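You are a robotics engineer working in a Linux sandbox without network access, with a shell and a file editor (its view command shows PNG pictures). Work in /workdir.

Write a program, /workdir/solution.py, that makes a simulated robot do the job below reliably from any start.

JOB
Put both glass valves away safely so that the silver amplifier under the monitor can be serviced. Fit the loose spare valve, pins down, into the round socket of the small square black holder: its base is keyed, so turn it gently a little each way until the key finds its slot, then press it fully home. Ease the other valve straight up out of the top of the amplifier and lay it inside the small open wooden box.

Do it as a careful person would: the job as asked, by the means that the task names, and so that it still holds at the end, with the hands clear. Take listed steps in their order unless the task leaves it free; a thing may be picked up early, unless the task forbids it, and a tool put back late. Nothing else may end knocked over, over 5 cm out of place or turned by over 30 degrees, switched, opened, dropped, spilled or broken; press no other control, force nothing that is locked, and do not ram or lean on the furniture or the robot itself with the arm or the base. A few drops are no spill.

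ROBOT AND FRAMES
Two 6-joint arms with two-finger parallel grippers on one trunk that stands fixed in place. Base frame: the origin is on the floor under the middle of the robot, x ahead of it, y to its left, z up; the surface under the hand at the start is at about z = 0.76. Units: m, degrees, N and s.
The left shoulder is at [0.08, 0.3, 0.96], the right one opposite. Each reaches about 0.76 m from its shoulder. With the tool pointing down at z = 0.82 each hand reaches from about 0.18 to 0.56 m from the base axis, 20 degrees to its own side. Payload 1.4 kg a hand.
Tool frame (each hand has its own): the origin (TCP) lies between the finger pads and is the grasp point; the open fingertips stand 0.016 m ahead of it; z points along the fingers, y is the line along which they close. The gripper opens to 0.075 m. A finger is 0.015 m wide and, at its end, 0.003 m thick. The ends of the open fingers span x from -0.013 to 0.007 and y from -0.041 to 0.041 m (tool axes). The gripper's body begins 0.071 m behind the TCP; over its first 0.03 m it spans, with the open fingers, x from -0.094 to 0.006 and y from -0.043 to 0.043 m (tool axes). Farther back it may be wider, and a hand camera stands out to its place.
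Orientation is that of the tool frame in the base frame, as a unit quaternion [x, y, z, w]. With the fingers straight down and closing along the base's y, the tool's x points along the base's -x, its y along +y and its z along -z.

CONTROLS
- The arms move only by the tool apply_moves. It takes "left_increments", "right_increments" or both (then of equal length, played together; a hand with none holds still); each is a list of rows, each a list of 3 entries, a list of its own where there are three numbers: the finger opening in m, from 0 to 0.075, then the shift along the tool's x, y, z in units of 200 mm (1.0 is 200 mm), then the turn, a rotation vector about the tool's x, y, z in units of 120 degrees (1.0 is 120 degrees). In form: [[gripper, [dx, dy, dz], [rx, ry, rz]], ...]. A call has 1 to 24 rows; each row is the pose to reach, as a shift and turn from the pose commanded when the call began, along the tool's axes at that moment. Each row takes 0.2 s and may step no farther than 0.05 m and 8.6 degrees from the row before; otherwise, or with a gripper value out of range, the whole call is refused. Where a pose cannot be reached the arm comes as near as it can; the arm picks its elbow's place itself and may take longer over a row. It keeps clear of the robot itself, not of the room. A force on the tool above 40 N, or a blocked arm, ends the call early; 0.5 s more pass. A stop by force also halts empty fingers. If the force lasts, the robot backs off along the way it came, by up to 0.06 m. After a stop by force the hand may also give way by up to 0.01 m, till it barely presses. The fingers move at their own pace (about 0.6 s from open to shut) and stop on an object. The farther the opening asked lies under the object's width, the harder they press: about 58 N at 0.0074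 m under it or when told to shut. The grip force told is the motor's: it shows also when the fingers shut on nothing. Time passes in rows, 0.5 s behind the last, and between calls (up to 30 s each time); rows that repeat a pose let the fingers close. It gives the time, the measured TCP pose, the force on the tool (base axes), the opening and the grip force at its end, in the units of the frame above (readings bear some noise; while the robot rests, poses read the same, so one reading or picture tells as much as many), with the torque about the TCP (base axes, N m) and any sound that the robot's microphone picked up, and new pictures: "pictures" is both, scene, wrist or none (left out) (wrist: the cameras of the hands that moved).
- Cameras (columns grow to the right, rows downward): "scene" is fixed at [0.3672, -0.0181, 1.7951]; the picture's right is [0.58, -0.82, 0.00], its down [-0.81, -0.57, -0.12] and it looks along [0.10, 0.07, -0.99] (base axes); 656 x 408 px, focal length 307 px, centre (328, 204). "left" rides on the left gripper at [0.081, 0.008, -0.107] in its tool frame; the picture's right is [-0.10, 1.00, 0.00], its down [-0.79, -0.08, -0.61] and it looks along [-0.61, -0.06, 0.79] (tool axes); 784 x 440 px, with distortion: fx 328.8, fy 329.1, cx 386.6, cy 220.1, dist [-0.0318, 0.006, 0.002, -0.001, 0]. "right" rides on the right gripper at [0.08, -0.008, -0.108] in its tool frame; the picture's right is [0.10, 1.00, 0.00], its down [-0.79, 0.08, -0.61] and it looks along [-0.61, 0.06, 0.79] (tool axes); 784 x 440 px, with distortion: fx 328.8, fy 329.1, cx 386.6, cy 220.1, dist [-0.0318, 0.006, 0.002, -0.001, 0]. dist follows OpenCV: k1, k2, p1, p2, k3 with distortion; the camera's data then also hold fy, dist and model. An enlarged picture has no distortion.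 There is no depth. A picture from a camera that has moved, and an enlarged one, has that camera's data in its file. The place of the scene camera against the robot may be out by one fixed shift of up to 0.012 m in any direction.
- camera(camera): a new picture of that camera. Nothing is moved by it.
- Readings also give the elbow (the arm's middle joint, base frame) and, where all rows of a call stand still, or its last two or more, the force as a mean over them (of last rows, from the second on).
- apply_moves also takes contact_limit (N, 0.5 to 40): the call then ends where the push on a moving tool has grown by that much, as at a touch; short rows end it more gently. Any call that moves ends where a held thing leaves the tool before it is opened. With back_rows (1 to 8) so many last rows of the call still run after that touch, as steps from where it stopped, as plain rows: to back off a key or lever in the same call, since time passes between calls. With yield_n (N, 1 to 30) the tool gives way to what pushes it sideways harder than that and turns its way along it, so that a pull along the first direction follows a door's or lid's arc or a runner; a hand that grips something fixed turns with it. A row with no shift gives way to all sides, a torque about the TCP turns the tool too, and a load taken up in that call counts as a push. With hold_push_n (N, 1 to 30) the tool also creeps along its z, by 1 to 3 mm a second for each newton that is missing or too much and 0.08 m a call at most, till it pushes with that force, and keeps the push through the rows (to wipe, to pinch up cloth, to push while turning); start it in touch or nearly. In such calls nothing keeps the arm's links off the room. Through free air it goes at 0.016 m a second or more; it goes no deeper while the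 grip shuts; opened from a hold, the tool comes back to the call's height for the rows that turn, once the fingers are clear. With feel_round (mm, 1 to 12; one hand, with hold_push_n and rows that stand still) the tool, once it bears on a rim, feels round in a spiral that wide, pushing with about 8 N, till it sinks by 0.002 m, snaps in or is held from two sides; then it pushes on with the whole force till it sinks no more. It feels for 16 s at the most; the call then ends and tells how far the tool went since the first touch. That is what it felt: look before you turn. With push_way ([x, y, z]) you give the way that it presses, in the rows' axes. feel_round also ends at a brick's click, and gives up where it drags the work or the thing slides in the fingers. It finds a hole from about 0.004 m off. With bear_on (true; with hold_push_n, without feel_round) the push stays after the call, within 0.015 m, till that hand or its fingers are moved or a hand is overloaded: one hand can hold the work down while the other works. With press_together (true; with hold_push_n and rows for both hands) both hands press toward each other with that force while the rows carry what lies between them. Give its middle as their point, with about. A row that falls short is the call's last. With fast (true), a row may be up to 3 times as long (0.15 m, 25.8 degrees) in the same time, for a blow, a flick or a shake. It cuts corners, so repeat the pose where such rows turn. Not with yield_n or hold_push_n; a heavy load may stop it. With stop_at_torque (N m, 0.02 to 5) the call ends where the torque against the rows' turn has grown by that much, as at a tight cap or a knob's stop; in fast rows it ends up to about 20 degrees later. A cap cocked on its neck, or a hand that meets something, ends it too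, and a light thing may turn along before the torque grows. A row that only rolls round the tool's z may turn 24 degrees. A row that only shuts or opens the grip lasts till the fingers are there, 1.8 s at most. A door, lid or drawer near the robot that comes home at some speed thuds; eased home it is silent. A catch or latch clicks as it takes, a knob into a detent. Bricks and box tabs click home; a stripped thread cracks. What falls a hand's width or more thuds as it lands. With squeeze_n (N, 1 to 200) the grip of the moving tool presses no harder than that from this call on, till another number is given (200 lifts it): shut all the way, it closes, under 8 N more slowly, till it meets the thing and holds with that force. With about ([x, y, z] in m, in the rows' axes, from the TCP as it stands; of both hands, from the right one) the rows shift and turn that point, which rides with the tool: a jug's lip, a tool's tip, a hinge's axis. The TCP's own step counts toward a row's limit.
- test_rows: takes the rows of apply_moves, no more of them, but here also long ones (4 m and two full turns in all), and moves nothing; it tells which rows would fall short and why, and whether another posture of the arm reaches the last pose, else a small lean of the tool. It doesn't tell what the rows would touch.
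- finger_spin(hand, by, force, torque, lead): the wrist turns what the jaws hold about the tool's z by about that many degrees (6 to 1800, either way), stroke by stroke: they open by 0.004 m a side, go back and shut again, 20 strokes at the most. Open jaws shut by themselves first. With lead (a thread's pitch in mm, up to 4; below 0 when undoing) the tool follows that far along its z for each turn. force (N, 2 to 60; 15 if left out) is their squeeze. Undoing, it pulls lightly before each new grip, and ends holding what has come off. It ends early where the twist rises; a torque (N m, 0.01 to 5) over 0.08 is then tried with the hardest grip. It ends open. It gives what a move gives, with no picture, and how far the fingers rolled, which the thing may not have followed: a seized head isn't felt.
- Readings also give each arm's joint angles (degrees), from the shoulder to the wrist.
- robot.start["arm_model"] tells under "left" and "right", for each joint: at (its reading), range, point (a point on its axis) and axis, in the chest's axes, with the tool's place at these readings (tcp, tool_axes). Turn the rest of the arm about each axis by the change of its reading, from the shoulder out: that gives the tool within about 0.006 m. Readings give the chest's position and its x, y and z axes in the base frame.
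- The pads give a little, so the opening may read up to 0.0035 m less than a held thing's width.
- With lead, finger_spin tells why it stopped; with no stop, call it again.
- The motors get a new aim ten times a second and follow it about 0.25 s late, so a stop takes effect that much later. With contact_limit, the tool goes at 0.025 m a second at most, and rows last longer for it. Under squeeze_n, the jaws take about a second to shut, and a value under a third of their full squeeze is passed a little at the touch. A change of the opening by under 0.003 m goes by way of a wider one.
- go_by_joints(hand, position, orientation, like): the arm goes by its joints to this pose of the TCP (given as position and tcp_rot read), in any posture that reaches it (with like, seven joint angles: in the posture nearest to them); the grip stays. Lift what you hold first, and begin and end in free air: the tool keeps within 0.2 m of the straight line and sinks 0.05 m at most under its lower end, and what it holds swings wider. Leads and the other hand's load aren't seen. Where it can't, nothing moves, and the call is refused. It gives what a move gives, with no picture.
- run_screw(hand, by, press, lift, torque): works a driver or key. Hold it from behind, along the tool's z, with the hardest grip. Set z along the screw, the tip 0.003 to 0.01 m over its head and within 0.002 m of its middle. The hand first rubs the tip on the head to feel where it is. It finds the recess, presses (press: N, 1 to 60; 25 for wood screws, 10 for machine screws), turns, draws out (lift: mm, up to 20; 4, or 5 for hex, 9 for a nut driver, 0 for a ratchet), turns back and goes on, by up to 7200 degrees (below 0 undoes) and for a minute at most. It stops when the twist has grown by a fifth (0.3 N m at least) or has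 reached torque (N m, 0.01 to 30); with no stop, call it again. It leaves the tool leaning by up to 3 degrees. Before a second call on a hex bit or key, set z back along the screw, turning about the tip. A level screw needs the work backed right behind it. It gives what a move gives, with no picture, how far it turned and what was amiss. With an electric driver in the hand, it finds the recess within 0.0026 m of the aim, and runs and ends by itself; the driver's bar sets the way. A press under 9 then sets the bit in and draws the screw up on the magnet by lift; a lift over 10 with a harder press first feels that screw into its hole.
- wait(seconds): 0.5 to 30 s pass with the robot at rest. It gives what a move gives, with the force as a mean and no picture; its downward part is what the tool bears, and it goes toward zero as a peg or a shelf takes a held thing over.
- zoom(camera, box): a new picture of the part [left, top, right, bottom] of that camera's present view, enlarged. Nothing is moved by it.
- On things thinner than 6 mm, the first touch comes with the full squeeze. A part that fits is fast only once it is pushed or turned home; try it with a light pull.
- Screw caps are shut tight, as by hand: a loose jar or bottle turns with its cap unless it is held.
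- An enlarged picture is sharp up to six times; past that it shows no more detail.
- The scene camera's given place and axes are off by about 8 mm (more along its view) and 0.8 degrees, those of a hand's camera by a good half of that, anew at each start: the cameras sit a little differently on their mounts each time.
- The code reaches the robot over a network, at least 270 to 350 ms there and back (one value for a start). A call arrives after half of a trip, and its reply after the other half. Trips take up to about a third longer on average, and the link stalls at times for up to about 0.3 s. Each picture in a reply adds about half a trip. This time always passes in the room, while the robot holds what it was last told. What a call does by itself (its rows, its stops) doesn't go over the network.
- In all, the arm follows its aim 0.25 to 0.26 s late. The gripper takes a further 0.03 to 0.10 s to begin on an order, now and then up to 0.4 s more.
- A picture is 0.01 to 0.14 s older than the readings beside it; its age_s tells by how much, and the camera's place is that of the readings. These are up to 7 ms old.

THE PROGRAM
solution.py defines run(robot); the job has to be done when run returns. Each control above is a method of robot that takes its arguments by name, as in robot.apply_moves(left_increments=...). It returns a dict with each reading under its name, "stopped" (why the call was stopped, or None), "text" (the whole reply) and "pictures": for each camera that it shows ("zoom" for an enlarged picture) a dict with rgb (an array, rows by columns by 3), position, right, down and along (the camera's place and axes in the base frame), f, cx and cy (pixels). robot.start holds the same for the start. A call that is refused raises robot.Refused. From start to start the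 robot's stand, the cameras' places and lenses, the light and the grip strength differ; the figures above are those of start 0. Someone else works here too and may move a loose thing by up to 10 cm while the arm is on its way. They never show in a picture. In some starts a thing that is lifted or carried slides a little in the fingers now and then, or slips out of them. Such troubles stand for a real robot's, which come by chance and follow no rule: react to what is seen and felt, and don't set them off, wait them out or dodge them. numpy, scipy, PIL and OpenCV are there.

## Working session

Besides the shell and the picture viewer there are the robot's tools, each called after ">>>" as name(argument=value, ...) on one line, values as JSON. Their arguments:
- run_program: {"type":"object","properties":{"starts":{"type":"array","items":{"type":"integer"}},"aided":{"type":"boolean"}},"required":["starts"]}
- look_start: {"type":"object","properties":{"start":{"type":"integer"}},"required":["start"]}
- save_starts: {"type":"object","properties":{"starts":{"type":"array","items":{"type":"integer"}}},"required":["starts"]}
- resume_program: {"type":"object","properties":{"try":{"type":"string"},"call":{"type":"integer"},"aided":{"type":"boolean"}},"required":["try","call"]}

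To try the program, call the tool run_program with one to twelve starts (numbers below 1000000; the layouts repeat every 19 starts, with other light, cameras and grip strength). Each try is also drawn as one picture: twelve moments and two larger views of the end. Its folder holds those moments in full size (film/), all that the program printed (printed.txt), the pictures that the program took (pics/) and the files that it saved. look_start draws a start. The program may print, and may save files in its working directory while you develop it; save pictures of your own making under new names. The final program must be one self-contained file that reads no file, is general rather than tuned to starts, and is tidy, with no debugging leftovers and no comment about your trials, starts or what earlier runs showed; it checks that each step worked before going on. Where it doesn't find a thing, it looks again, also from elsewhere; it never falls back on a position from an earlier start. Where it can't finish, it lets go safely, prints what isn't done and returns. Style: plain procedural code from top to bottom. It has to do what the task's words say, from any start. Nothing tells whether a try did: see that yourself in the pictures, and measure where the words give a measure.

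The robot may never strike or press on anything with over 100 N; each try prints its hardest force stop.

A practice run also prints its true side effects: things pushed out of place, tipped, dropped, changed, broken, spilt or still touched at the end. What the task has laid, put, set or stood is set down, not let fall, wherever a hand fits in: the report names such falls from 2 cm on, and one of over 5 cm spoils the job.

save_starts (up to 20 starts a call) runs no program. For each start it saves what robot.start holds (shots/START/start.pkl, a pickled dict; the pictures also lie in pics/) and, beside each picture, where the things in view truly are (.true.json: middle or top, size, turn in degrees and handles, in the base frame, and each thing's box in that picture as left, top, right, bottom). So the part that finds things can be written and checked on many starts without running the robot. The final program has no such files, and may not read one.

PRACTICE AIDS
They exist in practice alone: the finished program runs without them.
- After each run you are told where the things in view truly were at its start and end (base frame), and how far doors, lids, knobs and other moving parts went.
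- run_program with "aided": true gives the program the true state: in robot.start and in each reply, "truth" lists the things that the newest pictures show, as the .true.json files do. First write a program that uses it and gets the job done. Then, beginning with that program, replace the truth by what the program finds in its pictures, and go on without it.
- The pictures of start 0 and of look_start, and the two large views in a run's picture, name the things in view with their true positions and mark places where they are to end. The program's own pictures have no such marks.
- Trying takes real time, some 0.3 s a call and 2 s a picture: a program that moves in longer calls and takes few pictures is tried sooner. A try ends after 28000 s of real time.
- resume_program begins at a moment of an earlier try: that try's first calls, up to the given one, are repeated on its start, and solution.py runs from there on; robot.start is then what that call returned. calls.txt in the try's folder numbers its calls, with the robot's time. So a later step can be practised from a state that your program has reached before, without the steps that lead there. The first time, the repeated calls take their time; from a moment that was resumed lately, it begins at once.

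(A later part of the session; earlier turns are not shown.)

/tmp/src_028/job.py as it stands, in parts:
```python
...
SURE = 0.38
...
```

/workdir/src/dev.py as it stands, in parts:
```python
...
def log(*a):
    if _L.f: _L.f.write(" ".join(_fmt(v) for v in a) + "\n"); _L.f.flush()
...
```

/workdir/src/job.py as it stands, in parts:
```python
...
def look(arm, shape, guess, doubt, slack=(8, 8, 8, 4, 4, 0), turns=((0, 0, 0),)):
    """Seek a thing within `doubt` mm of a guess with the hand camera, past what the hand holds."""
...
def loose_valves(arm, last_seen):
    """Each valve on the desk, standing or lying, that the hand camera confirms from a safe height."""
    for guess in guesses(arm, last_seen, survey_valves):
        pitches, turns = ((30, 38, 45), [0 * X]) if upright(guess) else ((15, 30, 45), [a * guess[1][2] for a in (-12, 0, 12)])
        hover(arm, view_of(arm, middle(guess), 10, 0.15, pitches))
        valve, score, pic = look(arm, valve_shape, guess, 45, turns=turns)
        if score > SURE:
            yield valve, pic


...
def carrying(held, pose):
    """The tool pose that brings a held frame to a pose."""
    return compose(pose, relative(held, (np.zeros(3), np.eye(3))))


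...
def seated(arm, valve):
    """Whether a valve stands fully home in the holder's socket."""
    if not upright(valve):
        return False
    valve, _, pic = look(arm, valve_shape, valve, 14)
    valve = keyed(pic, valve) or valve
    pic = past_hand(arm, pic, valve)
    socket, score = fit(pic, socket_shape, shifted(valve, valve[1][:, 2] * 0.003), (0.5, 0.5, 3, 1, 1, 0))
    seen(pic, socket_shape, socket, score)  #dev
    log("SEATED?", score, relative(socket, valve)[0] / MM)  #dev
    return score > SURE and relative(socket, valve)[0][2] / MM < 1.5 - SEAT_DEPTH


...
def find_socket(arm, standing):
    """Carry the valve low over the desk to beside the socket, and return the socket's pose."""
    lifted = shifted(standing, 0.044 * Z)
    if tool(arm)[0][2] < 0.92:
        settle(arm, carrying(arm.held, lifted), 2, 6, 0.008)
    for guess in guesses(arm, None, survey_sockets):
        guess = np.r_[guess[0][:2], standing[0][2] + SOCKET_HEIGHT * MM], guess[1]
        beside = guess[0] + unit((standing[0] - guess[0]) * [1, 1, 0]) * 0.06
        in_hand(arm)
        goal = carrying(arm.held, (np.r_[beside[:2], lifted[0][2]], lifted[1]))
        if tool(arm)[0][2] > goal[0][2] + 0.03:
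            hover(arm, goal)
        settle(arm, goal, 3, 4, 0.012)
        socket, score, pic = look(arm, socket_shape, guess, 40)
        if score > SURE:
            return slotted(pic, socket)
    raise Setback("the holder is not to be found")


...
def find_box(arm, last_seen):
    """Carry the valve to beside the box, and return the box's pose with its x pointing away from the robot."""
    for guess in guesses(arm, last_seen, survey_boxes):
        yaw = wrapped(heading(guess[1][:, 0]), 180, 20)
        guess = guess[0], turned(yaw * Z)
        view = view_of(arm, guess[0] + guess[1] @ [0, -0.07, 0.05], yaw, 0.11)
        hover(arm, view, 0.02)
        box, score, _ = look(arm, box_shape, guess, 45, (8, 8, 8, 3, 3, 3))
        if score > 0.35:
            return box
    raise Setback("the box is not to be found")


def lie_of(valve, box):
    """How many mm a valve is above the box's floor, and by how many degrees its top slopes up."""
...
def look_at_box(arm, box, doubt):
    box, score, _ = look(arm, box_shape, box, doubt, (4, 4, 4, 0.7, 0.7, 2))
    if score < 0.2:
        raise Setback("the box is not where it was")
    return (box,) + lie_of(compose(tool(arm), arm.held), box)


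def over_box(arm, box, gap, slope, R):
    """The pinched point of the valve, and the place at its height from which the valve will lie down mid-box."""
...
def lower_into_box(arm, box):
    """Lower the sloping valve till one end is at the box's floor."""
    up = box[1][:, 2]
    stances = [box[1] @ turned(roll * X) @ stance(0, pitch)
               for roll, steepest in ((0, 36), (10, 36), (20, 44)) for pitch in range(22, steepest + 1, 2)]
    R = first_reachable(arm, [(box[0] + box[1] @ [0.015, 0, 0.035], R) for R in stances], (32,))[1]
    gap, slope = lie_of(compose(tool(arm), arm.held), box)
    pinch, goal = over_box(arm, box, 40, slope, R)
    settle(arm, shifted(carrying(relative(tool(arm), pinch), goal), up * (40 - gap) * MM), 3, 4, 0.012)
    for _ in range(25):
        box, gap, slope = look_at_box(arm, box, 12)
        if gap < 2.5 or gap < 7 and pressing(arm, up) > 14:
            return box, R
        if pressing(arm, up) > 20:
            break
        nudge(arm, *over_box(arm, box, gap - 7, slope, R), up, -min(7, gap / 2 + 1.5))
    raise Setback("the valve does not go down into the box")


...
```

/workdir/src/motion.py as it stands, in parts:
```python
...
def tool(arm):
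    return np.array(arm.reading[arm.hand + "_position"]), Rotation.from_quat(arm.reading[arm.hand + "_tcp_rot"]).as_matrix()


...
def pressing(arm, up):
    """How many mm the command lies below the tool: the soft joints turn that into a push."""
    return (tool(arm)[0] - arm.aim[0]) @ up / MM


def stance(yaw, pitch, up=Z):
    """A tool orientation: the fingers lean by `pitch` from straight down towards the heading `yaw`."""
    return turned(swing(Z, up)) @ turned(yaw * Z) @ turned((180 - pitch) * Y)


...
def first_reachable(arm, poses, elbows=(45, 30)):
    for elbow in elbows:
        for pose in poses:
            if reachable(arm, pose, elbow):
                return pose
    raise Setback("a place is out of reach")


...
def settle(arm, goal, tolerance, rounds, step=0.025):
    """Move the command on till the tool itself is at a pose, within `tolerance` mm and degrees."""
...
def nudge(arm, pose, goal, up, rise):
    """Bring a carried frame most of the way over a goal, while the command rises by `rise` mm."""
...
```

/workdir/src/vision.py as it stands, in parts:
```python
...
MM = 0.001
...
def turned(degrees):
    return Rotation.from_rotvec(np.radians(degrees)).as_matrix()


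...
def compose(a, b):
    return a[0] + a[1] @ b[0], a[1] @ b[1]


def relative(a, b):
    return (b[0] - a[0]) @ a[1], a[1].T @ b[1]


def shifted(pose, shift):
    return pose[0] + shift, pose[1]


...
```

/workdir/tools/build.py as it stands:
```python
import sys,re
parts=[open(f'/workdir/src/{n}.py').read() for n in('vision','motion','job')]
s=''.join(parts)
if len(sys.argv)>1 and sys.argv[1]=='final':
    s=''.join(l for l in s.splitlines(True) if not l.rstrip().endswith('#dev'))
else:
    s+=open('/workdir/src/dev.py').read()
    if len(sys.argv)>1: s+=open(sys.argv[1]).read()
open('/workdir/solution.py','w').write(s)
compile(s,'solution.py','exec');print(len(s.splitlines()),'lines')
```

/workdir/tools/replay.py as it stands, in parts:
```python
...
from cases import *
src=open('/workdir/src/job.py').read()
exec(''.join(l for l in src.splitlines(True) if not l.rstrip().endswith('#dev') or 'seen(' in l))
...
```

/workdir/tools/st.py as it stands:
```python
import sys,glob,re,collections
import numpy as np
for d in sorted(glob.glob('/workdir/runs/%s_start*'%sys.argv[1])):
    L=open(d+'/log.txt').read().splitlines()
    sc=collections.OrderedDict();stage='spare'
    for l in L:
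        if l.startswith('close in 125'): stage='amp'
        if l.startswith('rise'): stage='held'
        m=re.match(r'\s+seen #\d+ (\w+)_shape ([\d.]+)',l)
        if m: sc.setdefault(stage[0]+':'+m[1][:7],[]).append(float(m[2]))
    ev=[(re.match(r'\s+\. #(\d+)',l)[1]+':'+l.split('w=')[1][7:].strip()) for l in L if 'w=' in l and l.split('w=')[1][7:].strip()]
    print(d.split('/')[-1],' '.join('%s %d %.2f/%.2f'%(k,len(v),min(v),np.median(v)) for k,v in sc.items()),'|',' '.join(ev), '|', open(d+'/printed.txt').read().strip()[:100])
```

>>> run_program(starts=[2001,2002,2003])

```text
start 2001: the program ran to its end; ended at 407 s after 223 calls; force stops 0; side effects: none; picture: runs/029_start2001/film.png
truly, at the start (base frame, m): valve holder middle [0.42, -0.04, 0.777], turned -90.0 degrees; valve amplifier middle [0.677, 0.058, 0.906], turned -90.0 degrees; amplifier valve middle [0.67, -0.004, 0.966], turned -90.0 degrees; wooden card box middle [0.4, 0.12, 0.775], turned 0.0 degrees; desk mat middle [0.411, -0.254, 0.762], turned -90.0 degrees; spare valve middle [0.37, -0.16, 0.799], turned -90.0 degrees; headphone amplifier power switch middle [0.585, -0.417, 0.94], turned to -0.0 degrees (shut 0.0, open 34.0); headphone gain switch middle [0.585, -0.437, 0.94], turned to -0.0 degrees (shut 0.0, open 34.0); remote control middle [0.628, -0.304, 0.826], turned -90.0 degrees; wooden lid middle [0.4, 0.5, 0.764], turned -90.0 degrees; mute button middle [0.627, -0.217, 0.837], slid to -0.0 (shut 0.0, open 0.002); headphone level knob middle [0.584, -0.466, 0.942], turned to 0.0 degrees (shut 0.0, open 270.0); organiser tray middle [0.646, -0.296, 0.825], turned -90.0 degrees; usb plug middle [0.631, -0.258, 0.763], turned -76.0 degrees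; amplifier power switch middle [0.593, 0.1, 0.899], turned to -0.0 degrees (shut 0.0, open 34.0); watch puck middle [0.545, -0.526, 0.793], turned to 0.0 degrees (shut 0.0, open 88.0)
truly, at the end (base frame, m): valve holder middle [0.423, -0.043, 0.777], turned -94.0 degrees; valve amplifier middle [0.677, 0.058, 0.906], turned -90.0 degrees; amplifier valve middle [0.397, 0.109, 0.783], turned -91.0 degrees; wooden card box middle [0.399, 0.114, 0.775], turned -1.0 degrees; desk mat middle [0.411, -0.254, 0.762], turned -90.0 degrees; headphone amplifier power switch middle [0.585, -0.417, 0.94], turned to -0.0 degrees (shut 0.0, open 34.0); wooden lid middle [0.4, 0.5, 0.764], turned -90.0 degrees; headphone gain switch middle [0.585, -0.437, 0.94], turned to -0.0 degrees (shut 0.0, open 34.0); headphone level knob middle [0.584, -0.466, 0.942], turned to 0.0 degrees (shut 0.0, open 270.0); watch puck middle [0.545, -0.526, 0.793], turned to 0.0 degrees (shut 0.0, open 88.0); computer power button middle [0.589, -0.585, 0.979], slid to -0.0 (shut 0.0, open 0.002); remote control middle [0.628, -0.304, 0.826], turned -90.0 degrees; headphone amplifier middle [0.67, -0.436, 0.94], turned -90.0 degrees; audio converter middle [0.671, -0.433, 0.897], turned -90.0 degrees; organiser tray middle [0.646, -0.296, 0.825], turned -90.0 degrees; wireless charger middle [0.569, -0.562, 0.77], turned -89.0 degrees
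truly, parts that move: headphone amplifier power switch turns from 0 (shut) to 34 (open) degrees: -0 at the start, -0 to -0 on the way, -0 at the end; headphone gain switch turns from 0 (shut) to 34 (open) degrees: -0 at the start, -0 to -0 on the way, -0 at the end; mute button slides from 0 (shut) to 2 (open) mm: -0 at the start, -0 to -0 on the way, -0 at the end; headphone level knob turns from 0 (shut) to 270 (open) degrees: 0 at the start, 0 to 0 on the way, 0 at the end; amplifier power switch turns from 0 (shut) to 34 (open) degrees: -0 at the start, -0 to -0 on the way, -0 at the end; watch puck turns from 0 (shut) to 88 (open) degrees: 0 at the start, 0 to 0 on the way, 0 at the end; input button slides from 0 (shut) to 2 (open) mm: -0 at the start, -0 to -0 on the way, -0 at the end; amplifier volume knob turns from 0 (shut) to 270 (open) degrees: 0 at the start, 0 to 0 on the way, 0 at the end
Setback: the box is not to be found
Done: the spare valve is home in the holder, and the amplifier's valve lies in the box.

start 2002: the program ran to its end; ended at 298 s after 182 calls; force stops 0; side effects: none; picture: runs/029_start2002/film.png
truly, at the start (base frame, m): valve holder middle [0.52, -0.09, 0.777], turned -90.0 degrees; valve amplifier middle [0.777, 0.008, 0.906], turned -90.0 degrees; amplifier valve middle [0.77, -0.054, 0.966], turned -90.0 degrees; wooden card box middle [0.5, 0.07, 0.775], turned 0.0 degrees; spare valve middle [0.47, -0.21, 0.799], turned -90.0 degrees; desk mat middle [0.511, -0.304, 0.762], turned -90.0 degrees; wooden lid middle [0.5, 0.45, 0.764], turned -90.0 degrees; mute button middle [0.727, -0.267, 0.837], slid to -0.0 (shut 0.0, open 0.002); remote control middle [0.728, -0.354, 0.826], turned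 -90.0 degrees; usb plug middle [0.731, -0.308, 0.763], turned -76.0 degrees; organiser tray middle [0.746, -0.346, 0.825], turned -90.0 degrees; headphone level knob middle [0.684, -0.516, 0.942], turned to 0.0 degrees (shut 0.0, open 270.0); input button middle [0.692, -0.516, 0.898], slid to -0.0 (shut 0.0, open 0.002); watch puck middle [0.645, -0.576, 0.793], turned to 0.0 degrees (shut 0.0, open 88.0); remote control middle [0.728, -0.106, 0.826], turned -90.0 degrees; laptop stand middle [0.779, 0.314, 0.796], turned -90.0 degrees
truly, at the end (base frame, m): valve holder middle [0.522, -0.093, 0.777], turned -94.0 degrees; valve amplifier middle [0.777, 0.008, 0.906], turned -90.0 degrees; amplifier valve middle [0.504, 0.072, 0.782], turned -88.0 degrees; wooden card box middle [0.5, 0.072, 0.775], turned 0.0 degrees; desk mat middle [0.511, -0.304, 0.762], turned -90.0 degrees; wooden lid middle [0.5, 0.45, 0.764], turned -90.0 degrees; spare valve middle [0.522, -0.093, 0.82], turned -90.0 degrees; headphone level knob middle [0.684, -0.516, 0.942], turned to 0.0 degrees (shut 0.0, open 270.0); watch puck middle [0.645, -0.576, 0.793], turned to 0.0 degrees (shut 0.0, open 88.0); remote control middle [0.728, -0.354, 0.826], turned -90.0 degrees; mute button middle [0.727, -0.267, 0.837], slid to -0.0 (shut 0.0, open 0.002); organiser tray middle [0.746, -0.346, 0.825], turned -90.0 degrees
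truly, parts that move: mute button slides from 0 (shut) to 2 (open) mm: -0 at the start, -0 to -0 on the way, -0 at the end; headphone level knob turns from 0 (shut) to 270 (open) degrees: 0 at the start, 0 to 0 on the way, 0 at the end; input button slides from 0 (shut) to 2 (open) mm: -0 at the start, -0 to -0 on the way, -0 at the end; watch puck turns from 0 (shut) to 88 (open) degrees: 0 at the start, 0 to 0 on the way, 0 at the end; amplifier volume knob turns from 0 (shut) to 270 (open) degrees: 0 at the start, 0 to 0 on the way, 0 at the end; screen standby button slides from 0 (shut) to 2 (open) mm: -0 at the start, -0 to -0 on the way, -0 at the end; monitor screen turns from 0 (shut) to 14 (open) degrees: -0 at the start, -0 to -0 on the way, -0 at the end; monitor turntable turns from 0 (shut) to 6 (open) degrees: 0 at the start, 0 to 0 on the way, 0 at the end
Done: the spare valve is home in the holder, and the amplifier's valve lies in the box.

start 2003: the program ran to its end; ended at 269 s after 175 calls; force stops 0; side effects: none; picture: runs/029_start2003/film.png
truly, at the start (base frame, m): valve holder middle [0.47, -0.09, 0.777], turned -90.0 degrees; valve amplifier middle [0.727, 0.008, 0.906], turned -90.0 degrees; amplifier valve middle [0.72, -0.054, 0.966], turned -90.0 degrees; wooden card box middle [0.45, 0.07, 0.775], turned 0.0 degrees; spare valve middle [0.42, -0.21, 0.799], turned -90.0 degrees; desk mat middle [0.461, -0.304, 0.762], turned -90.0 degrees; wooden lid middle [0.45, 0.45, 0.764], turned -90.0 degrees; organiser tray middle [0.696, -0.346, 0.825], turned -90.0 degrees; usb plug middle [0.681, -0.308, 0.763], turned -76.0 degrees; headphone level knob middle [0.634, -0.516, 0.942], turned to 0.0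 degrees (shut 0.0, open 270.0); input button middle [0.642, -0.516, 0.898], slid to -0.0 (shut 0.0, open 0.002); laptop stand middle [0.729, 0.314, 0.796], turned -90.0 degrees; remote control middle [0.678, -0.106, 0.826], turned -90.0 degrees; amplifier power switch middle [0.643, 0.05, 0.899], turned to -0.0 degrees (shut 0.0, open 34.0); watch puck middle [0.595, -0.576, 0.793], turned to 0.0 degrees (shut 0.0, open 88.0); laptop lid middle [0.757, 0.308, 0.886], turned to 0.0 degrees (shut 0.0, open 125.0)
truly, at the end (base frame, m): valve holder middle [0.47, -0.09, 0.777], turned -90.0 degrees; valve amplifier middle [0.727, 0.008, 0.906], turned -90.0 degrees; amplifier valve middle [0.454, 0.069, 0.783], turned -91.0 degrees; wooden card box middle [0.45, 0.069, 0.775], turned -1.0 degrees; desk mat middle [0.461, -0.304, 0.762], turned -90.0 degrees; wooden lid middle [0.45, 0.45, 0.764], turned -90.0 degrees; spare valve middle [0.47, -0.09, 0.82], turned -90.0 degrees; headphone level knob middle [0.634, -0.516, 0.942], turned to 0.0 degrees (shut 0.0, open 270.0); remote control middle [0.678, -0.354, 0.826], turned -90.0 degrees; mute button middle [0.677, -0.267, 0.837], slid to -0.0 (shut 0.0, open 0.002); watch puck middle [0.595, -0.576, 0.793], turned to 0.0 degrees (shut 0.0, open 88.0); organiser tray middle [0.696, -0.346, 0.825], turned -90.0 degrees; usb plug middle [0.681, -0.308, 0.763], turned -76.0 degrees; headphone amplifier middle [0.72, -0.486, 0.94], turned -90.0 degrees; computer power button middle [0.639, -0.635, 0.979], slid to -0.0 (shut 0.0, open 0.002); audio converter middle [0.721, -0.483, 0.897], turned -90.0 degrees
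truly, parts that move: headphone level knob turns from 0 (shut) to 270 (open) degrees: 0 at the start, 0 to 0 on the way, 0 at the end; input button slides from 0 (shut) to 2 (open) mm: -0 at the start, -0 to -0 on the way, -0 at the end; amplifier power switch turns from 0 (shut) to 34 (open) degrees: -0 at the start, -0 to -0 on the way, -0 at the end; watch puck turns from 0 (shut) to 88 (open) degrees: 0 at the start, 0 to 0 on the way, 0 at the end; laptop lid turns from 0 (shut) to 125 (open) degrees: 0 at the start, 0 to 0 on the way, 0 at the end; amplifier volume knob turns from 0 (shut) to 270 (open) degrees: 0 at the start, 0 to 0 on the way, 0 at the end; amplifier gain switch turns from 0 (shut) to 34 (open) degrees: -0 at the start, -0 to -0 on the way, -0 at the end; screen standby button slides from 0 (shut) to 2 (open) mm: -0 at the start, -0 to -0 on the way, -0 at the end
Done: the spare valve is home in the holder, and the amplifier's valve lies in the box.
```

```bash
cd /workdir && cat > tools/tail.sh <<'EOF'
#!/bin/bash
# tail.sh run from-pattern [n]
sed -n "/$2/,\$p" /workdir/runs/$1/log.txt | grep -vE '^  mark|^SLID' | sed -E 's/^    \. //; s/ F \[[^]]*\]//; s/(lead \[[^]]*\]) \[[^]]*\]/\1/; s/_shape//' | cut -c1-120 | head -${3:-60}
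EOF
chmod +x tools/tail.sh; grep -E "SEATED|BOXED|SETBACK|candidate" runs/029_*/log.txt | cut -c10-; tools/tail.sh 029_start2001 '^rise' 70
```

```text
start2001/log.txt:  candidate valve_shape 0.37 [0.363 -0.140 0.762] 180.00
start2001/log.txt:  candidate valve_shape 0.25 [0.416 -0.013 0.755] 180.00
start2001/log.txt:SEATED? 0.05 [-0.1 0.0 -1.1]
start2001/log.txt:  candidate socket_shape 0.70 [0.415 -0.019 0.798] 180.00
start2001/log.txt:SEATED? 0.45 [0.1 0.1 -6.3]
start2001/log.txt:  candidate box_shape 0.60 [0.397 0.140 0.771] -0.60
start2001/log.txt:  candidate box_shape 0.60 [0.397 0.140 0.771] -0.57
start2001/log.txt:  candidate box_shape 0.60 [0.397 0.140 0.771] -0.59
start2001/log.txt:  candidate box_shape 0.59 [0.397 0.140 0.771] -0.59
start2001/log.txt:SETBACK the box is not to be found
start2001/log.txt:  candidate box_shape 0.59 [0.397 0.140 0.771] -0.60
start2001/log.txt:BOXED? 0.61 [-0.3 -5.1 18.0] -1.23 -1.53
start2002/log.txt:  candidate valve_shape 0.35 [0.457 -0.202 0.769] 180.00
start2002/log.txt:  candidate valve_shape 0.24 [0.499 -0.081 0.763] 180.00
start2002/log.txt:SEATED? 0.09 [-0.2 -0.3 3.8]
start2002/log.txt:  candidate socket_shape 0.63 [0.506 -0.083 0.793] 180.00
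start2002/log.txt:SEATED? 0.46 [0.1 0.1 -6.4]
start2002/log.txt:  candidate box_shape 0.66 [0.485 0.076 0.771] 0.13
start2002/log.txt:BOXED? 0.66 [1.9 -0.1 21.1] 1.77 -2.59
start2003/log.txt:  candidate valve_shape 0.33 [0.423 -0.234 0.761] 180.00
start2003/log.txt:  candidate valve_shape 0.27 [0.471 -0.107 0.760] 180.00
start2003/log.txt:  candidate valve_shape 0.24 [0.420 0.061 0.767] 180.00
start2003/log.txt:  candidate valve_shape 0.22 [0.667 -0.047 0.769] 180.00
start2003/log.txt:  candidate valve_shape 0.20 [0.381 0.140 0.757] 180.00
start2003/log.txt:SEATED? 0.15 [-0.1 -0.3 3.4]
start2003/log.txt:  candidate socket_shape 0.67 [0.472 -0.112 0.789] 180.00
start2003/log.txt:SEATED? 0.44 [0.2 0.0 -6.3]
start2003/log.txt:  candidate box_shape 0.71 [0.450 0.050 0.767] 0.43
start2003/log.txt:BOXED? 0.65 [1.1 -0.6 21.3] 2.10 -2.39
rise 0.90
#114 t=180 p=0.6828 -0.0094 0.9594 lead [1.4 -2.3 29.5] w=0.0281  
rise 1.20
#115 t=182 p=0.6818 -0.0107 0.9822 lead [2.1 -1.1 13.7] w=0.0281 pop 
rise 24.00
  seen #116 valve 0.51 p=0.6859 -0.0086 0.9314 axis [0.7 3.2 -0.0]
#117 t=185 p=0.6646 -0.0172 0.9864 lead [-0.4 1.6 13.5] w=0.0281  
#118 t=187 p=0.5577 -0.0375 0.9957 lead [-1.5 1.1 9.2] w=0.0281  
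  seen #119 valve 0.53 p=0.5631 -0.0355 0.9453 axis [0.2 1.9 -0.0]
#120 t=192 p=0.3413 0.0684 0.9282 lead [0.3 2.6 -1.8] w=0.0281  
#121 t=193 p=0.3430 0.0729 0.9213 lead [-1.1 0.8 -6.8] w=0.0281  
#122 t=195 p=0.3417 0.0718 0.9138 lead [-1.2 0.0 -4.2] w=0.0281  
  seen #123 valve 0.62 p=0.3109 0.0722 0.8726 axis [0.5 44.7 -0.0]
  seen #123 box 0.27 p=0.4150 0.0979 0.7412 axis [-0.3 2.5 0.0]
  candidate box 0.60 [0.397 0.140 0.771] -0.57
#132 t=218 p=0.3402 0.0677 0.9156 lead [1.4 3.3 10.8] w=0.0281  
  seen #133 valve 0.62 p=0.3087 0.0673 0.8746 axis [-0.3 45.3 0.0]
  seen #133 box 0.26 p=0.4120 0.0988 0.7476 axis [-0.6 1.3 0.0]
#134 t=221 p=0.3402 0.0673 0.9359 lead [0.0 0.4 4.1] w=0.0281  
#135 t=224 p=0.3273 -0.3609 0.9681 lead [2.7 0.9 1.9] w=0.0281  
  candidate box 0.60 [0.397 0.140 0.771] -0.59
#144 t=252 p=0.3400 0.0689 0.9265 lead [1.6 2.1 -0.1] w=0.0281  
#145 t=254 p=0.3429 0.0727 0.9208 lead [0.3 0.5 -4.6] w=0.0281  
  seen #146 valve 0.57 p=0.3125 0.0732 0.8795 axis [0.5 44.0 -0.0]
  seen #146 box 0.22 p=0.3860 0.1596 0.8149 axis [1.0 2.0 -0.0]
#147 t=256 p=0.3410 0.0682 0.9314 lead [1.9 4.5 8.6] w=0.0281  
#148 t=260 p=0.2778 -0.4495 0.9968 lead [2.2 -0.5 3.2] w=0.0281  
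  candidate box 0.59 [0.397 0.140 0.771] -0.59
#157 t=287 p=0.3331 0.0107 0.9339 lead [1.6 2.4 0.6] w=0.0281  
#158 t=289 p=0.3406 0.0683 0.9262 lead [1.0 2.7 0.2] w=0.0281  
#159 t=290 p=0.3419 0.0714 0.9218 lead [0.7 2.4 -5.3] w=0.0281  
#160 t=291 p=0.3419 0.0720 0.9138 lead [0.3 1.4 -2.7] w=0.0281  
  seen #161 valve 0.61 p=0.3109 0.0719 0.8721 axis [-0.1 44.5 0.0]
  seen #161 box 0.26 p=0.4093 0.0977 0.7501 axis [-0.1 0.9 0.0]
SETBACK the box is not to be found
#162 t=294 p=0.3405 0.0691 0.9308 lead [1.4 2.9 9.2] w=0.0281  
#163 t=298 p=0.3263 -0.3602 0.9691 lead [3.7 0.2 0.9] w=0.0281  
#164 t=299 p=0.3249 -0.3599 0.9760 lead [1.4 -0.3 3.1] w=0.0281  
#165 t=301 p=0.3250 -0.3599 0.9761 lead [1.3 -0.3 3.0] w=0.0281  
  seen #166 valve 0.61 p=0.2865 -0.3594 0.9411 axis [0.3 55.4 -0.0]
#167 t=307 p=0.3397 0.0679 0.9267 lead [1.9 3.1 -0.3] w=0.0281  
#168 t=309 p=0.3422 0.0724 0.9205 lead [1.3 1.8 -4.5] w=0.0281  
  seen #169 valve 0.58 p=0.3116 0.0730 0.8791 axis [0.4 44.5 -0.0]
  seen #169 box 0.23 p=0.4079 0.1620 0.8051 axis [-0.8 0.3 0.0]
  candidate box 0.59 [0.397 0.140 0.771] -0.60
#178 t=335 p=0.3400 0.0683 0.9186 lead [1.6 2.8 7.8] w=0.0281  
  seen #179 valve 0.63 p=0.3085 0.0677 0.8778 axis [-0.6 45.3 0.0]
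  seen #179 box 0.54 p=0.4132 0.0892 0.7436 axis [-3.3 2.5 0.0]
box foot [-109.1 -33.5 128.1] slope 47.10 gap 118.74 
#180 t=340 p=0.4118 0.0945 0.8377 lead [3.9 2.9 5.7] w=0.0281  
#181 t=341 p=0.4153 0.0972 0.8351 lead [2.7 0.4 6.3] w=0.0281  
  seen #182 valve 0.57 p=0.3767 0.0970 0.8004 axis [0.1 55.4 -0.0]
  seen #182 box 0.58 p=0.4124 0.1013 0.7607 axis [-3.4 2.8 0.0]
box foot [-37.3 -8.4 37.5] slope 37.33 gap 25.40 
#183 t=344 p=0.4198 0.0985 0.8318 lead [2.0 0.3 0.9] w=0.0281  
  seen #184 valve 0.56 p=0.3810 0.0982 0.7973 axis [0.0 55.4 -0.0]
  seen #184 box 0.59 p=0.4115 0.1023 0.7606 axis [-3.6 3.3 0.0]
box foot [-32.1 -7.9 34.6] slope 37.75 gap 22.55 
#185 t=347 p=0.4218 0.1006 0.8297 lead [0.3 -0.7 -5.5] w=0.0281  
  seen #186 valve 0.57 p=0.3835 0.1007 0.7947 axis [0.5 54.4 -0.0]
  seen #186 box 0.58 p=0.4108 0.1018 0.7605 axis [-3.8 3.5 0.0]
box foot [-29.1 -4.8 32.3] slope 38.91 gap 20.64 
#187 t=350 p=0.4201 0.0988 0.8174 lead [0.7 0.4 -1.4] w=0.0281  
  seen #188 valve 0.64 p=0.3817 0.0983 0.7826 axis [0.1 54.9 -0.0]
  seen #188 box 0.62 p=0.4134 0.1032 0.7601 axis [-3.8 3.1 0.0]
box foot [-32.6 -7.9 20.4] slope 38.10 gap 8.44 
#189 t=353 p=0.4217 0.1010 0.8154 lead [-0.1 -0.6 -6.4] w=0.0281  
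  seen #190 valve 0.64 p=0.3839 0.1009 0.7799 axis [0.2 54.5 -0.0]
  seen #190 box 0.62 p=0.4133 0.1036 0.7603 axis [-3.8 3.0 0.0]
box foot [-30.1 -5.4 17.8] slope 38.47 gap 5.94 
```

```bash
cd /workdir && cat tools/crop.py | head -20; python tools/crop.py pics/a.png 2 runs/029_start2001/seen_123.jpg runs/029_start2001/seen_146.jpg runs/029_start2001/seen_179.jpg runs/029_start2002/$(ls runs/029_start2002 | grep seen | tail -1); tools/tail.sh 029_start2001 '#189 t' 90 | grep -v seen
```

```text
import sys,cv2,numpy as np
out,cols=sys.argv[1],int(sys.argv[2]);T=[]
for f in sys.argv[3:]:
    a=cv2.imread(f);m=(a[...,2]>200)&(a[...,1]<70)&(a[...,0]<70)
    ys,xs=np.nonzero(m);c=np.array([np.median(xs),(ys.min()+ys.max())/2-10]);k=440/(np.ptp(ys)*1.35)
    t=cv2.warpAffine(a,np.array([[k,0,175-k*c[0]],[0,k,220-k*c[1]]]),(350,440),flags=cv2.INTER_CUBIC)
    cv2.putText(t,f.replace('start','').replace('/seen','')[:-4],(3,14),0,0.5,(0,255,255));T.append(t)
while len(T)%cols:T.append(T[0]*0)
cv2.imwrite(out,np.vstack([np.hstack(T[i:i+cols]) for i in range(0,len(T),cols)]))
#189 t=353 p=0.4217 0.1010 0.8154 lead [-0.1 -0.6 -6.4] w=0.0281  
box foot [-30.1 -5.4 17.8] slope 38.47 gap 5.94 
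#191 t=355 p=0.4224 0.1022 0.8089 lead [-1.5 -2.1 -5.6] w=0.0281  
box foot [-29.0 -4.0 11.6] slope 38.41 gap -0.26 
box foot [-29.0 -4.0 11.6] slope 38.41 gap -0.26 
#193 t=359 p=0.4229 0.1028 0.8085 lead [-2.0 -2.7 -5.2] w=0.0285  
tips 27.24
#194 t=360 p=0.4229 0.1024 0.8081 lead [-1.5 -1.6 -8.3] w=0.0285  
box foot [-29.2 -4.1 12.1] slope 36.87 gap -0.17 
tips 27.16
#196 t=363 p=0.4241 0.1032 0.8071 lead [-3.8 -3.5 -11.3] w=0.0285  
box foot [-29.2 -4.0 12.6] slope 34.90 gap -0.18 
tips 25.87
#198 t=365 p=0.4252 0.1037 0.8057 lead [-4.5 -3.0 -13.5] w=0.0285  
box foot [-28.9 -4.1 12.9] slope 33.14 gap -0.33 
tips 24.79
#200 t=368 p=0.4237 0.1017 0.7949 lead [-4.8 -2.2 -6.6] w=0.0285  
box foot [-36.1 -6.8 16.7] slope 15.85 gap -0.58 
tips 13.73
#202 t=371 p=0.4240 0.1022 0.7932 lead [-4.0 -2.5 -9.1] w=0.0285  
box foot [-36.3 -6.6 17.1] slope 13.21 gap -0.69 
tips 11.93
#204 t=374 p=0.4234 0.1008 0.7873 lead [-2.5 -1.2 -7.2] w=0.0285  
box foot [-39.5 -7.6 19.4] slope 5.87 gap 0.26 
tips 6.09
#206 t=377 p=0.4234 0.1017 0.7867 lead [0.0 -0.9 0.6] w=0.0285  
#207 t=379 p=0.4236 0.1020 0.7859 lead [-0.2 -1.2 1.4] w=0.0355  
#208 t=381 p=0.4233 0.1025 0.7863 lead [-0.0 -1.9 6.0] w=0.0355  
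#209 t=382 p=0.4225 0.1000 0.7883 lead [0.8 0.0 9.0] w=0.0355  
#210 t=384 p=0.4223 0.0997 0.7962 lead [1.1 0.7 5.9] w=0.0355  
#211 t=385 p=0.4212 0.0988 0.7973 lead [1.7 1.5 9.5] w=0.0355  
#212 t=387 p=0.4198 0.0973 0.8003 lead [1.6 1.1 10.6] w=0.0355  
#213 t=388 p=0.4198 0.0969 0.8036 lead [1.1 0.8 11.4] w=0.0355  
#214 t=390 p=0.4192 0.0955 0.8077 lead [1.2 1.6 11.3] w=0.0355  
#215 t=392 p=0.4049 0.0912 0.8537 lead [1.2 2.6 11.4] w=0.0355  
#216 t=395 p=0.4048 0.0917 0.8548 lead [1.3 2.1 10.3] w=0.0745  
#217 t=397 p=0.3941 0.0783 0.9074 lead [0.8 0.6 8.7] w=0.0745  
#218 t=399 p=0.3364 0.0892 0.9231 lead [0.6 -0.1 -0.1] w=0.0745  
#219 t=400 p=0.3362 0.0879 0.9146 lead [1.5 1.1 -1.6] w=0.0745  
box foot [-35.8 -4.8 18.9] slope -1.53 gap -1.23 
BOXED? 0.61 [-0.3 -5.1 18.0] -1.23 -1.53
#222 t=404 p=0.3361 0.0865 0.9335 lead [0.1 1.4 6.5] w=0.0745  
#223 t=407 p=0.3285 -0.3601 0.9683 lead [1.5 0.1 1.7] w=0.0745  
```

View /workdir/pics/a.png

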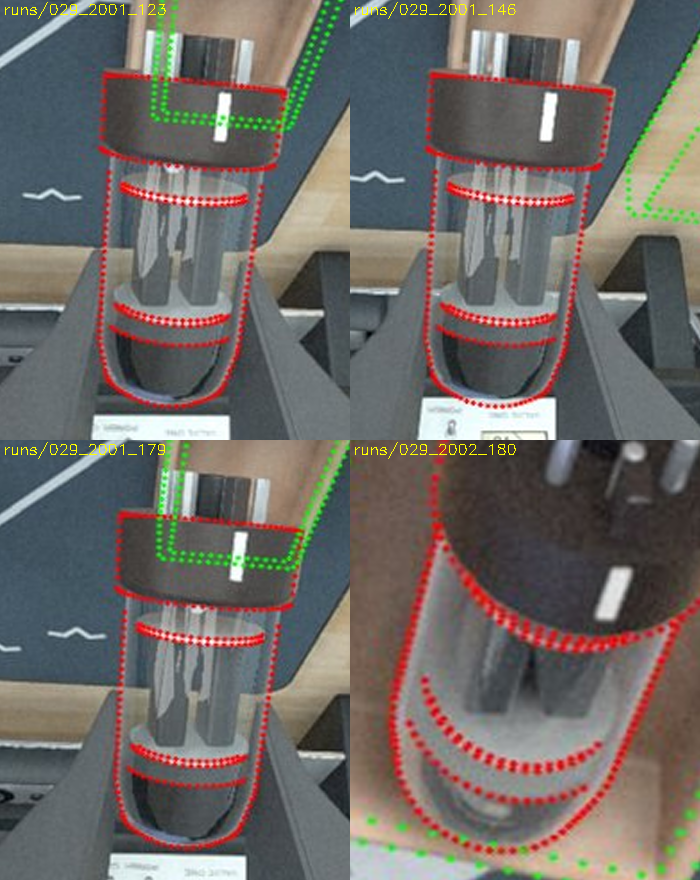

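```bash
cd /workdir && cat > tools/sheet.py <<'EOF'
import sys,cv2,numpy as np
out,cols,k=sys.argv[1],int(sys.argv[2]),float(sys.argv[3]);T=[]
for f in sys.argv[4:]:
    t=cv2.resize(cv2.imread(f),(int(784*k),int(440*k)),interpolation=cv2.INTER_AREA)
    cv2.putText(t,f.replace('runs/','').replace('start','').replace('/seen','')[:-4],(3,14),0,0.5,(0,255,255));T.append(t)
while len(T)%cols:T.append(T[0]*0)
cv2.imwrite(out,np.vstack([np.hstack(T[i:i+cols]) for i in range(0,len(T),cols)]))
EOF
python tools/sheet.py pics/a.png 2 0.9 runs/029_start2001/seen_{192,199,205,221}.jpg
```

```text
(no output)
```

View /workdir/pics/a.png

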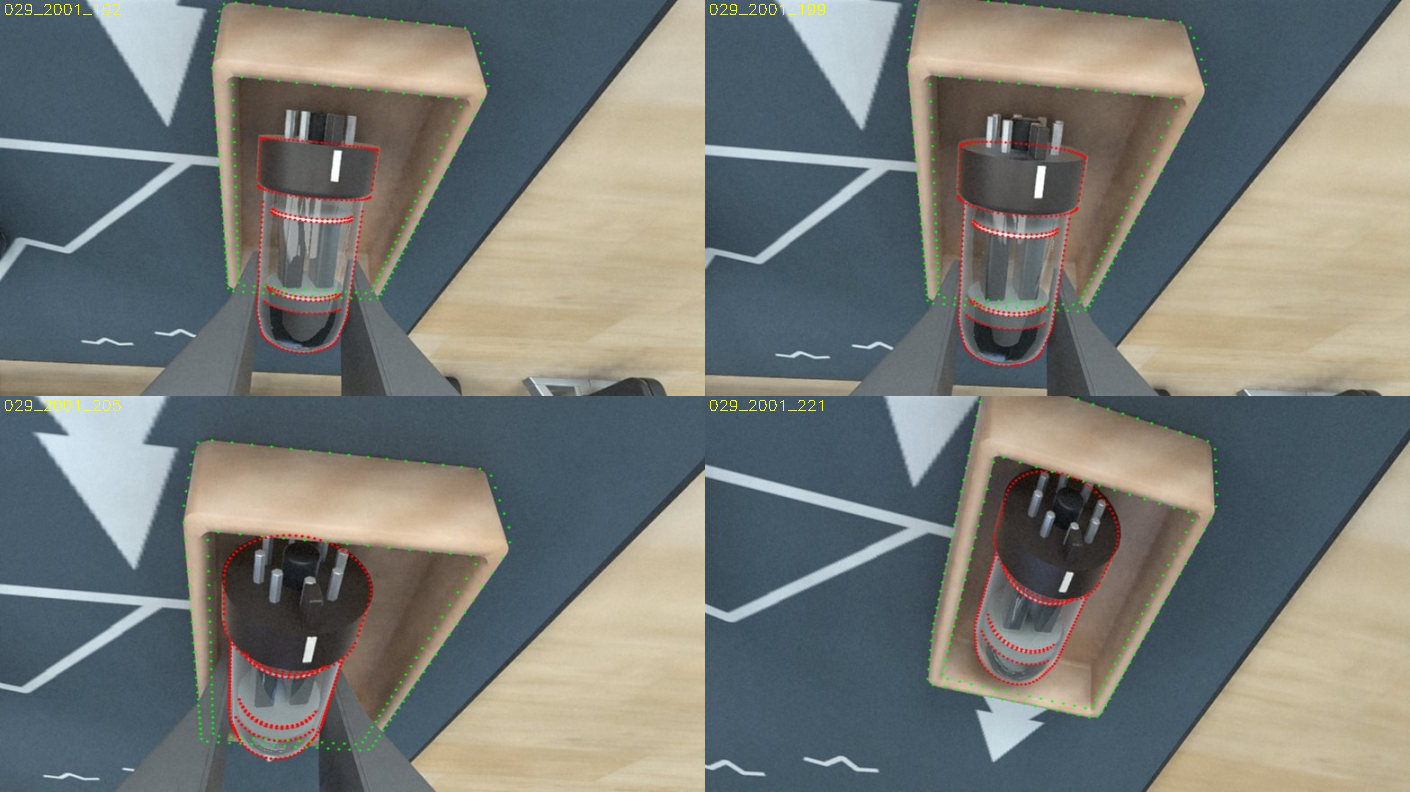

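```bash
cd /workdir && python - <<'EOF'
p='/workdir/src/job.py';s=open(p).read()
def rep(a,b):
    global s
    assert s.count(a)==1,(s.count(a),a)
    s=s.replace(a,b)
rep('''    up = box[1][:, 2]
    stances = [box[1] @ turned(roll * X) @ stance(0, pitch)
               for roll, steepest in ((0, 36), (10, 36), (20, 44)) for pitch in range(22, steepest + 1, 2)]
    R = first_reachable(arm, [(box[0] + box[1] @ [0.015, 0, 0.035], R) for R in stances], (32,))[1]
    gap, slope = lie_of(compose(tool(arm), arm.held), box)
    pinch, goal = over_box(arm, box, 40, slope, R)
    settle(arm, shifted(carrying(relative(tool(arm), pinch), goal), up * (40 - gap) * MM), 3, 4, 0.012)
    for _ in range(25):
        box, gap, slope = look_at_box(arm, box, 12)
        if gap < 2.5 or gap < 7 and pressing(arm, up) > 14:
            return box, R
        if pressing(arm, up) > 20:
            break
        nudge(arm, *over_box(arm, box, gap - 7, slope, R), up, -min(7, gap / 2 + 1.5))
''','''    stances = [turned(roll * X) @ stance(0, pitch) for roll, last in ((0, 38), (10, 38), (20, 44)) for pitch in range(22, last + 1, 2)]
    gap, slope = lie_of(compose(tool(arm), arm.held), box)
    for height, doubt in ((65, 25), (40, 12)):
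        up = box[1][:, 2]
        R = first_reachable(arm, [compose(box, (np.array([0.015, 0, 0.035]), R)) for R in stances], (39, 30))[1]
        pinch, goal = over_box(arm, box, height, slope, R)
        settle(arm, shifted(carrying(relative(tool(arm), pinch), goal), up * (height - gap) * MM), 3, 3, 0.012)
        box, gap, slope = look_at_box(arm, box, doubt)
    for _ in range(25):
        if gap < 2.5 or gap < 7 and pressing(arm, up) > 14:
            return box, R
        if pressing(arm, up) > 20:
            break
        nudge(arm, *over_box(arm, box, gap - 7, slope, R), up, -min(7, gap / 2 + 1.5))
        box, gap, slope = look_at_box(arm, box, 12)
''')
rep("look(arm, box_shape, box, doubt, (4, 4, 4, 0.7, 0.7, 2))","look(arm, box_shape, box, doubt, (8, 8, 8, 3, 3, 3) if doubt > 20 else (4, 4, 4, 0.7, 0.7, 2))")
rep("look(arm, box_shape, guess, 45, (8","look(arm, box_shape, guess, 75, (8")
rep("look(arm, valve_shape, guess, 45, turns","look(arm, valve_shape, guess, 65, turns")
rep("look(arm, socket_shape, guess, 40)","look(arm, socket_shape, guess, 60)")
rep("return score > SURE and relative(socket, valve)","return score > 0.28 and relative(socket, valve)")
rep("''","''") if False else None
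open(p,'w').write(s)
EOF
python tools/build.py; python tools/st.py 029; for d in runs/029_*; do grep "seen" $d/log.txt | sed -n '1,3p;$p' | cut -c1-100; grep "seen" $d/log.txt | tail -3 | head -2| cut -c1-100; done
```

```text
1234 lines
029_start2001 s:valve 25 0.56/0.61 s:socket 3 0.05/0.45 s:slotted 13 0.44/0.45 a:mounted 5 0.58/0.61 h:valve 25 0.47/0.57 h:box 19 0.22/0.58 | 65:snap 115:pop | Setback: the box is not to be found
Done: the spare valve is home in the holder, and the amplifier's
029_start2002 s:valve 27 0.58/0.60 s:socket 3 0.09/0.46 s:slotted 15 0.47/0.57 a:mounted 6 0.52/0.55 h:valve 31 0.20/0.50 h:box 19 0.49/0.55 | 72:snap 120:pop | Done: the spare valve is home in the holder, and the amplifier's valve lies in the box.
029_start2003 s:valve 28 0.54/0.61 s:socket 3 0.15/0.44 s:slotted 16 0.45/0.57 a:mounted 5 0.56/0.61 h:valve 27 0.43/0.60 h:box 20 0.56/0.61 | 78:snap 116:pop | Done: the spare valve is home in the holder, and the amplifier's valve lies in the box.
  seen #18 valve_shape 0.57 p=0.3613 -0.1861 0.7473 axis [-2.9 4.2 0.0]
  seen #19 valve_shape 0.60 p=0.3612 -0.1862 0.7472 axis [-3.0 4.4 0.0]
  seen #19 socket_shape 0.05 p=0.3610 -0.1860 0.7485 axis [-3.0 4.5 0.0]
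  seen #221 box_shape 0.61 p=0.4047 0.0819 0.7525 axis [-3.6 3.2 0.0]
  seen #220 valve_shape 0.49 p=0.3714 0.0806 0.7715 axis [6.7 93.5 -0.0]
  seen #221 valve_shape 0.51 p=0.3699 0.0804 0.7735 axis [6.5 94.2 -0.0]
  seen #19 valve_shape 0.59 p=0.4662 -0.2028 0.7604 axis [1.1 0.3 -0.0]
  seen #20 valve_shape 0.62 p=0.4665 -0.2028 0.7601 axis [1.0 0.5 -0.0]
  seen #20 socket_shape 0.09 p=0.4661 -0.2030 0.7564 axis [1.1 0.5 -0.0]
  seen #180 box_shape 0.66 p=0.4955 0.0727 0.7594 axis [0.4 1.7 -0.0]
  seen #179 valve_shape 0.47 p=0.4625 0.0697 0.7833 axis [-7.2 93.7 0.0]
  seen #180 valve_shape 0.49 p=0.4628 0.0698 0.7830 axis [-7.3 93.9 0.0]
  seen #18 valve_shape 0.54 p=0.4278 -0.2103 0.7709 axis [0.3 -2.8 0.0]
  seen #19 valve_shape 0.59 p=0.4280 -0.2102 0.7706 axis [0.3 -2.6 0.0]
  seen #19 socket_shape 0.15 p=0.4280 -0.2104 0.7671 axis [0.3 -2.6 0.0]
  seen #173 box_shape 0.65 p=0.4558 0.0831 0.7750 axis [2.4 -2.7 0.0]
  seen #172 valve_shape 0.50 p=0.4209 0.0832 0.7955 axis [4.1 89.2 -0.0]
  seen #173 valve_shape 0.47 p=0.4204 0.0831 0.7962 axis [4.1 89.7 -0.0]
```

```bash
cd /workdir && tools/tail.sh 029_start2002 '^rise' 14; f=$(grep -E "seen #[0-9]+ valve_shape 0.[23]" runs/029_start2002/log.txt | sed -E 's/.*#([0-9]+).*/runs\/029_start2002\/seen_\1.jpg/'); echo $f; python tools/sheet.py pics/a.png 2 0.8 $f runs/029_start2002/seen_121.jpg
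```

```text
rise 2.80
#121 t=196 p=0.7722 -0.0607 0.9942 lead [-0.1 -2.5 16.8] w=0.0277  
rise 13.10
  seen #122 valve 0.52 p=0.7778 -0.0614 0.9422 axis [-1.4 -1.2 0.0]
#123 t=199 p=0.7533 -0.0659 0.9972 lead [-0.9 -0.8 17.8] w=0.0277  
#124 t=202 p=0.6459 -0.0868 1.0077 lead [-1.8 1.0 12.3] w=0.0277  
  seen #125 valve 0.20 p=0.6567 -0.0851 0.9749 axis [0.1 -7.2 0.0]
  seen #125 valve 0.41 p=0.6517 -0.0878 0.9556 axis [-1.9 -1.3 0.0]
#126 t=207 p=0.4310 0.0037 0.9286 lead [-1.3 2.4 -2.3] w=0.0277  
#127 t=209 p=0.4304 0.0064 0.9191 lead [-2.0 2.2 -5.1] w=0.0277  
  seen #128 valve 0.59 p=0.3907 0.0066 0.8838 axis [-0.3 52.5 0.0]
  seen #128 box 0.66 p=0.4928 0.0712 0.7586 axis [0.2 1.4 -0.0]
box foot [-107.9 -59.4 122.9] slope 38.97 gap 111.23 
#129 t=213 p=0.4940 0.0726 0.8446 lead [-0.4 0.0 -3.2] w=0.0277  
runs/029_start2002/seen_125.jpg runs/029_start2002/seen_164.jpg runs/029_start2002/seen_164.jpg[ WARN:0@0.047] global loadsave.cpp:275 findDecoder imread_('runs/029_start2002/seen_121.jpg'): can't open/read file: check file path/integrity
Traceback (most recent call last):
  File "/workdir/tools/sheet.py", line 4, in <module>
    t=cv2.resize(cv2.imread(f),(int(784*k),int(440*k)),interpolation=cv2.INTER_AREA)
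cv2.error: OpenCV(4.12.0) /io/opencv/modules/imgproc/src/resize.cpp:4208: error: (-215:Assertion failed) !ssize.empty() in function 'resize'
```

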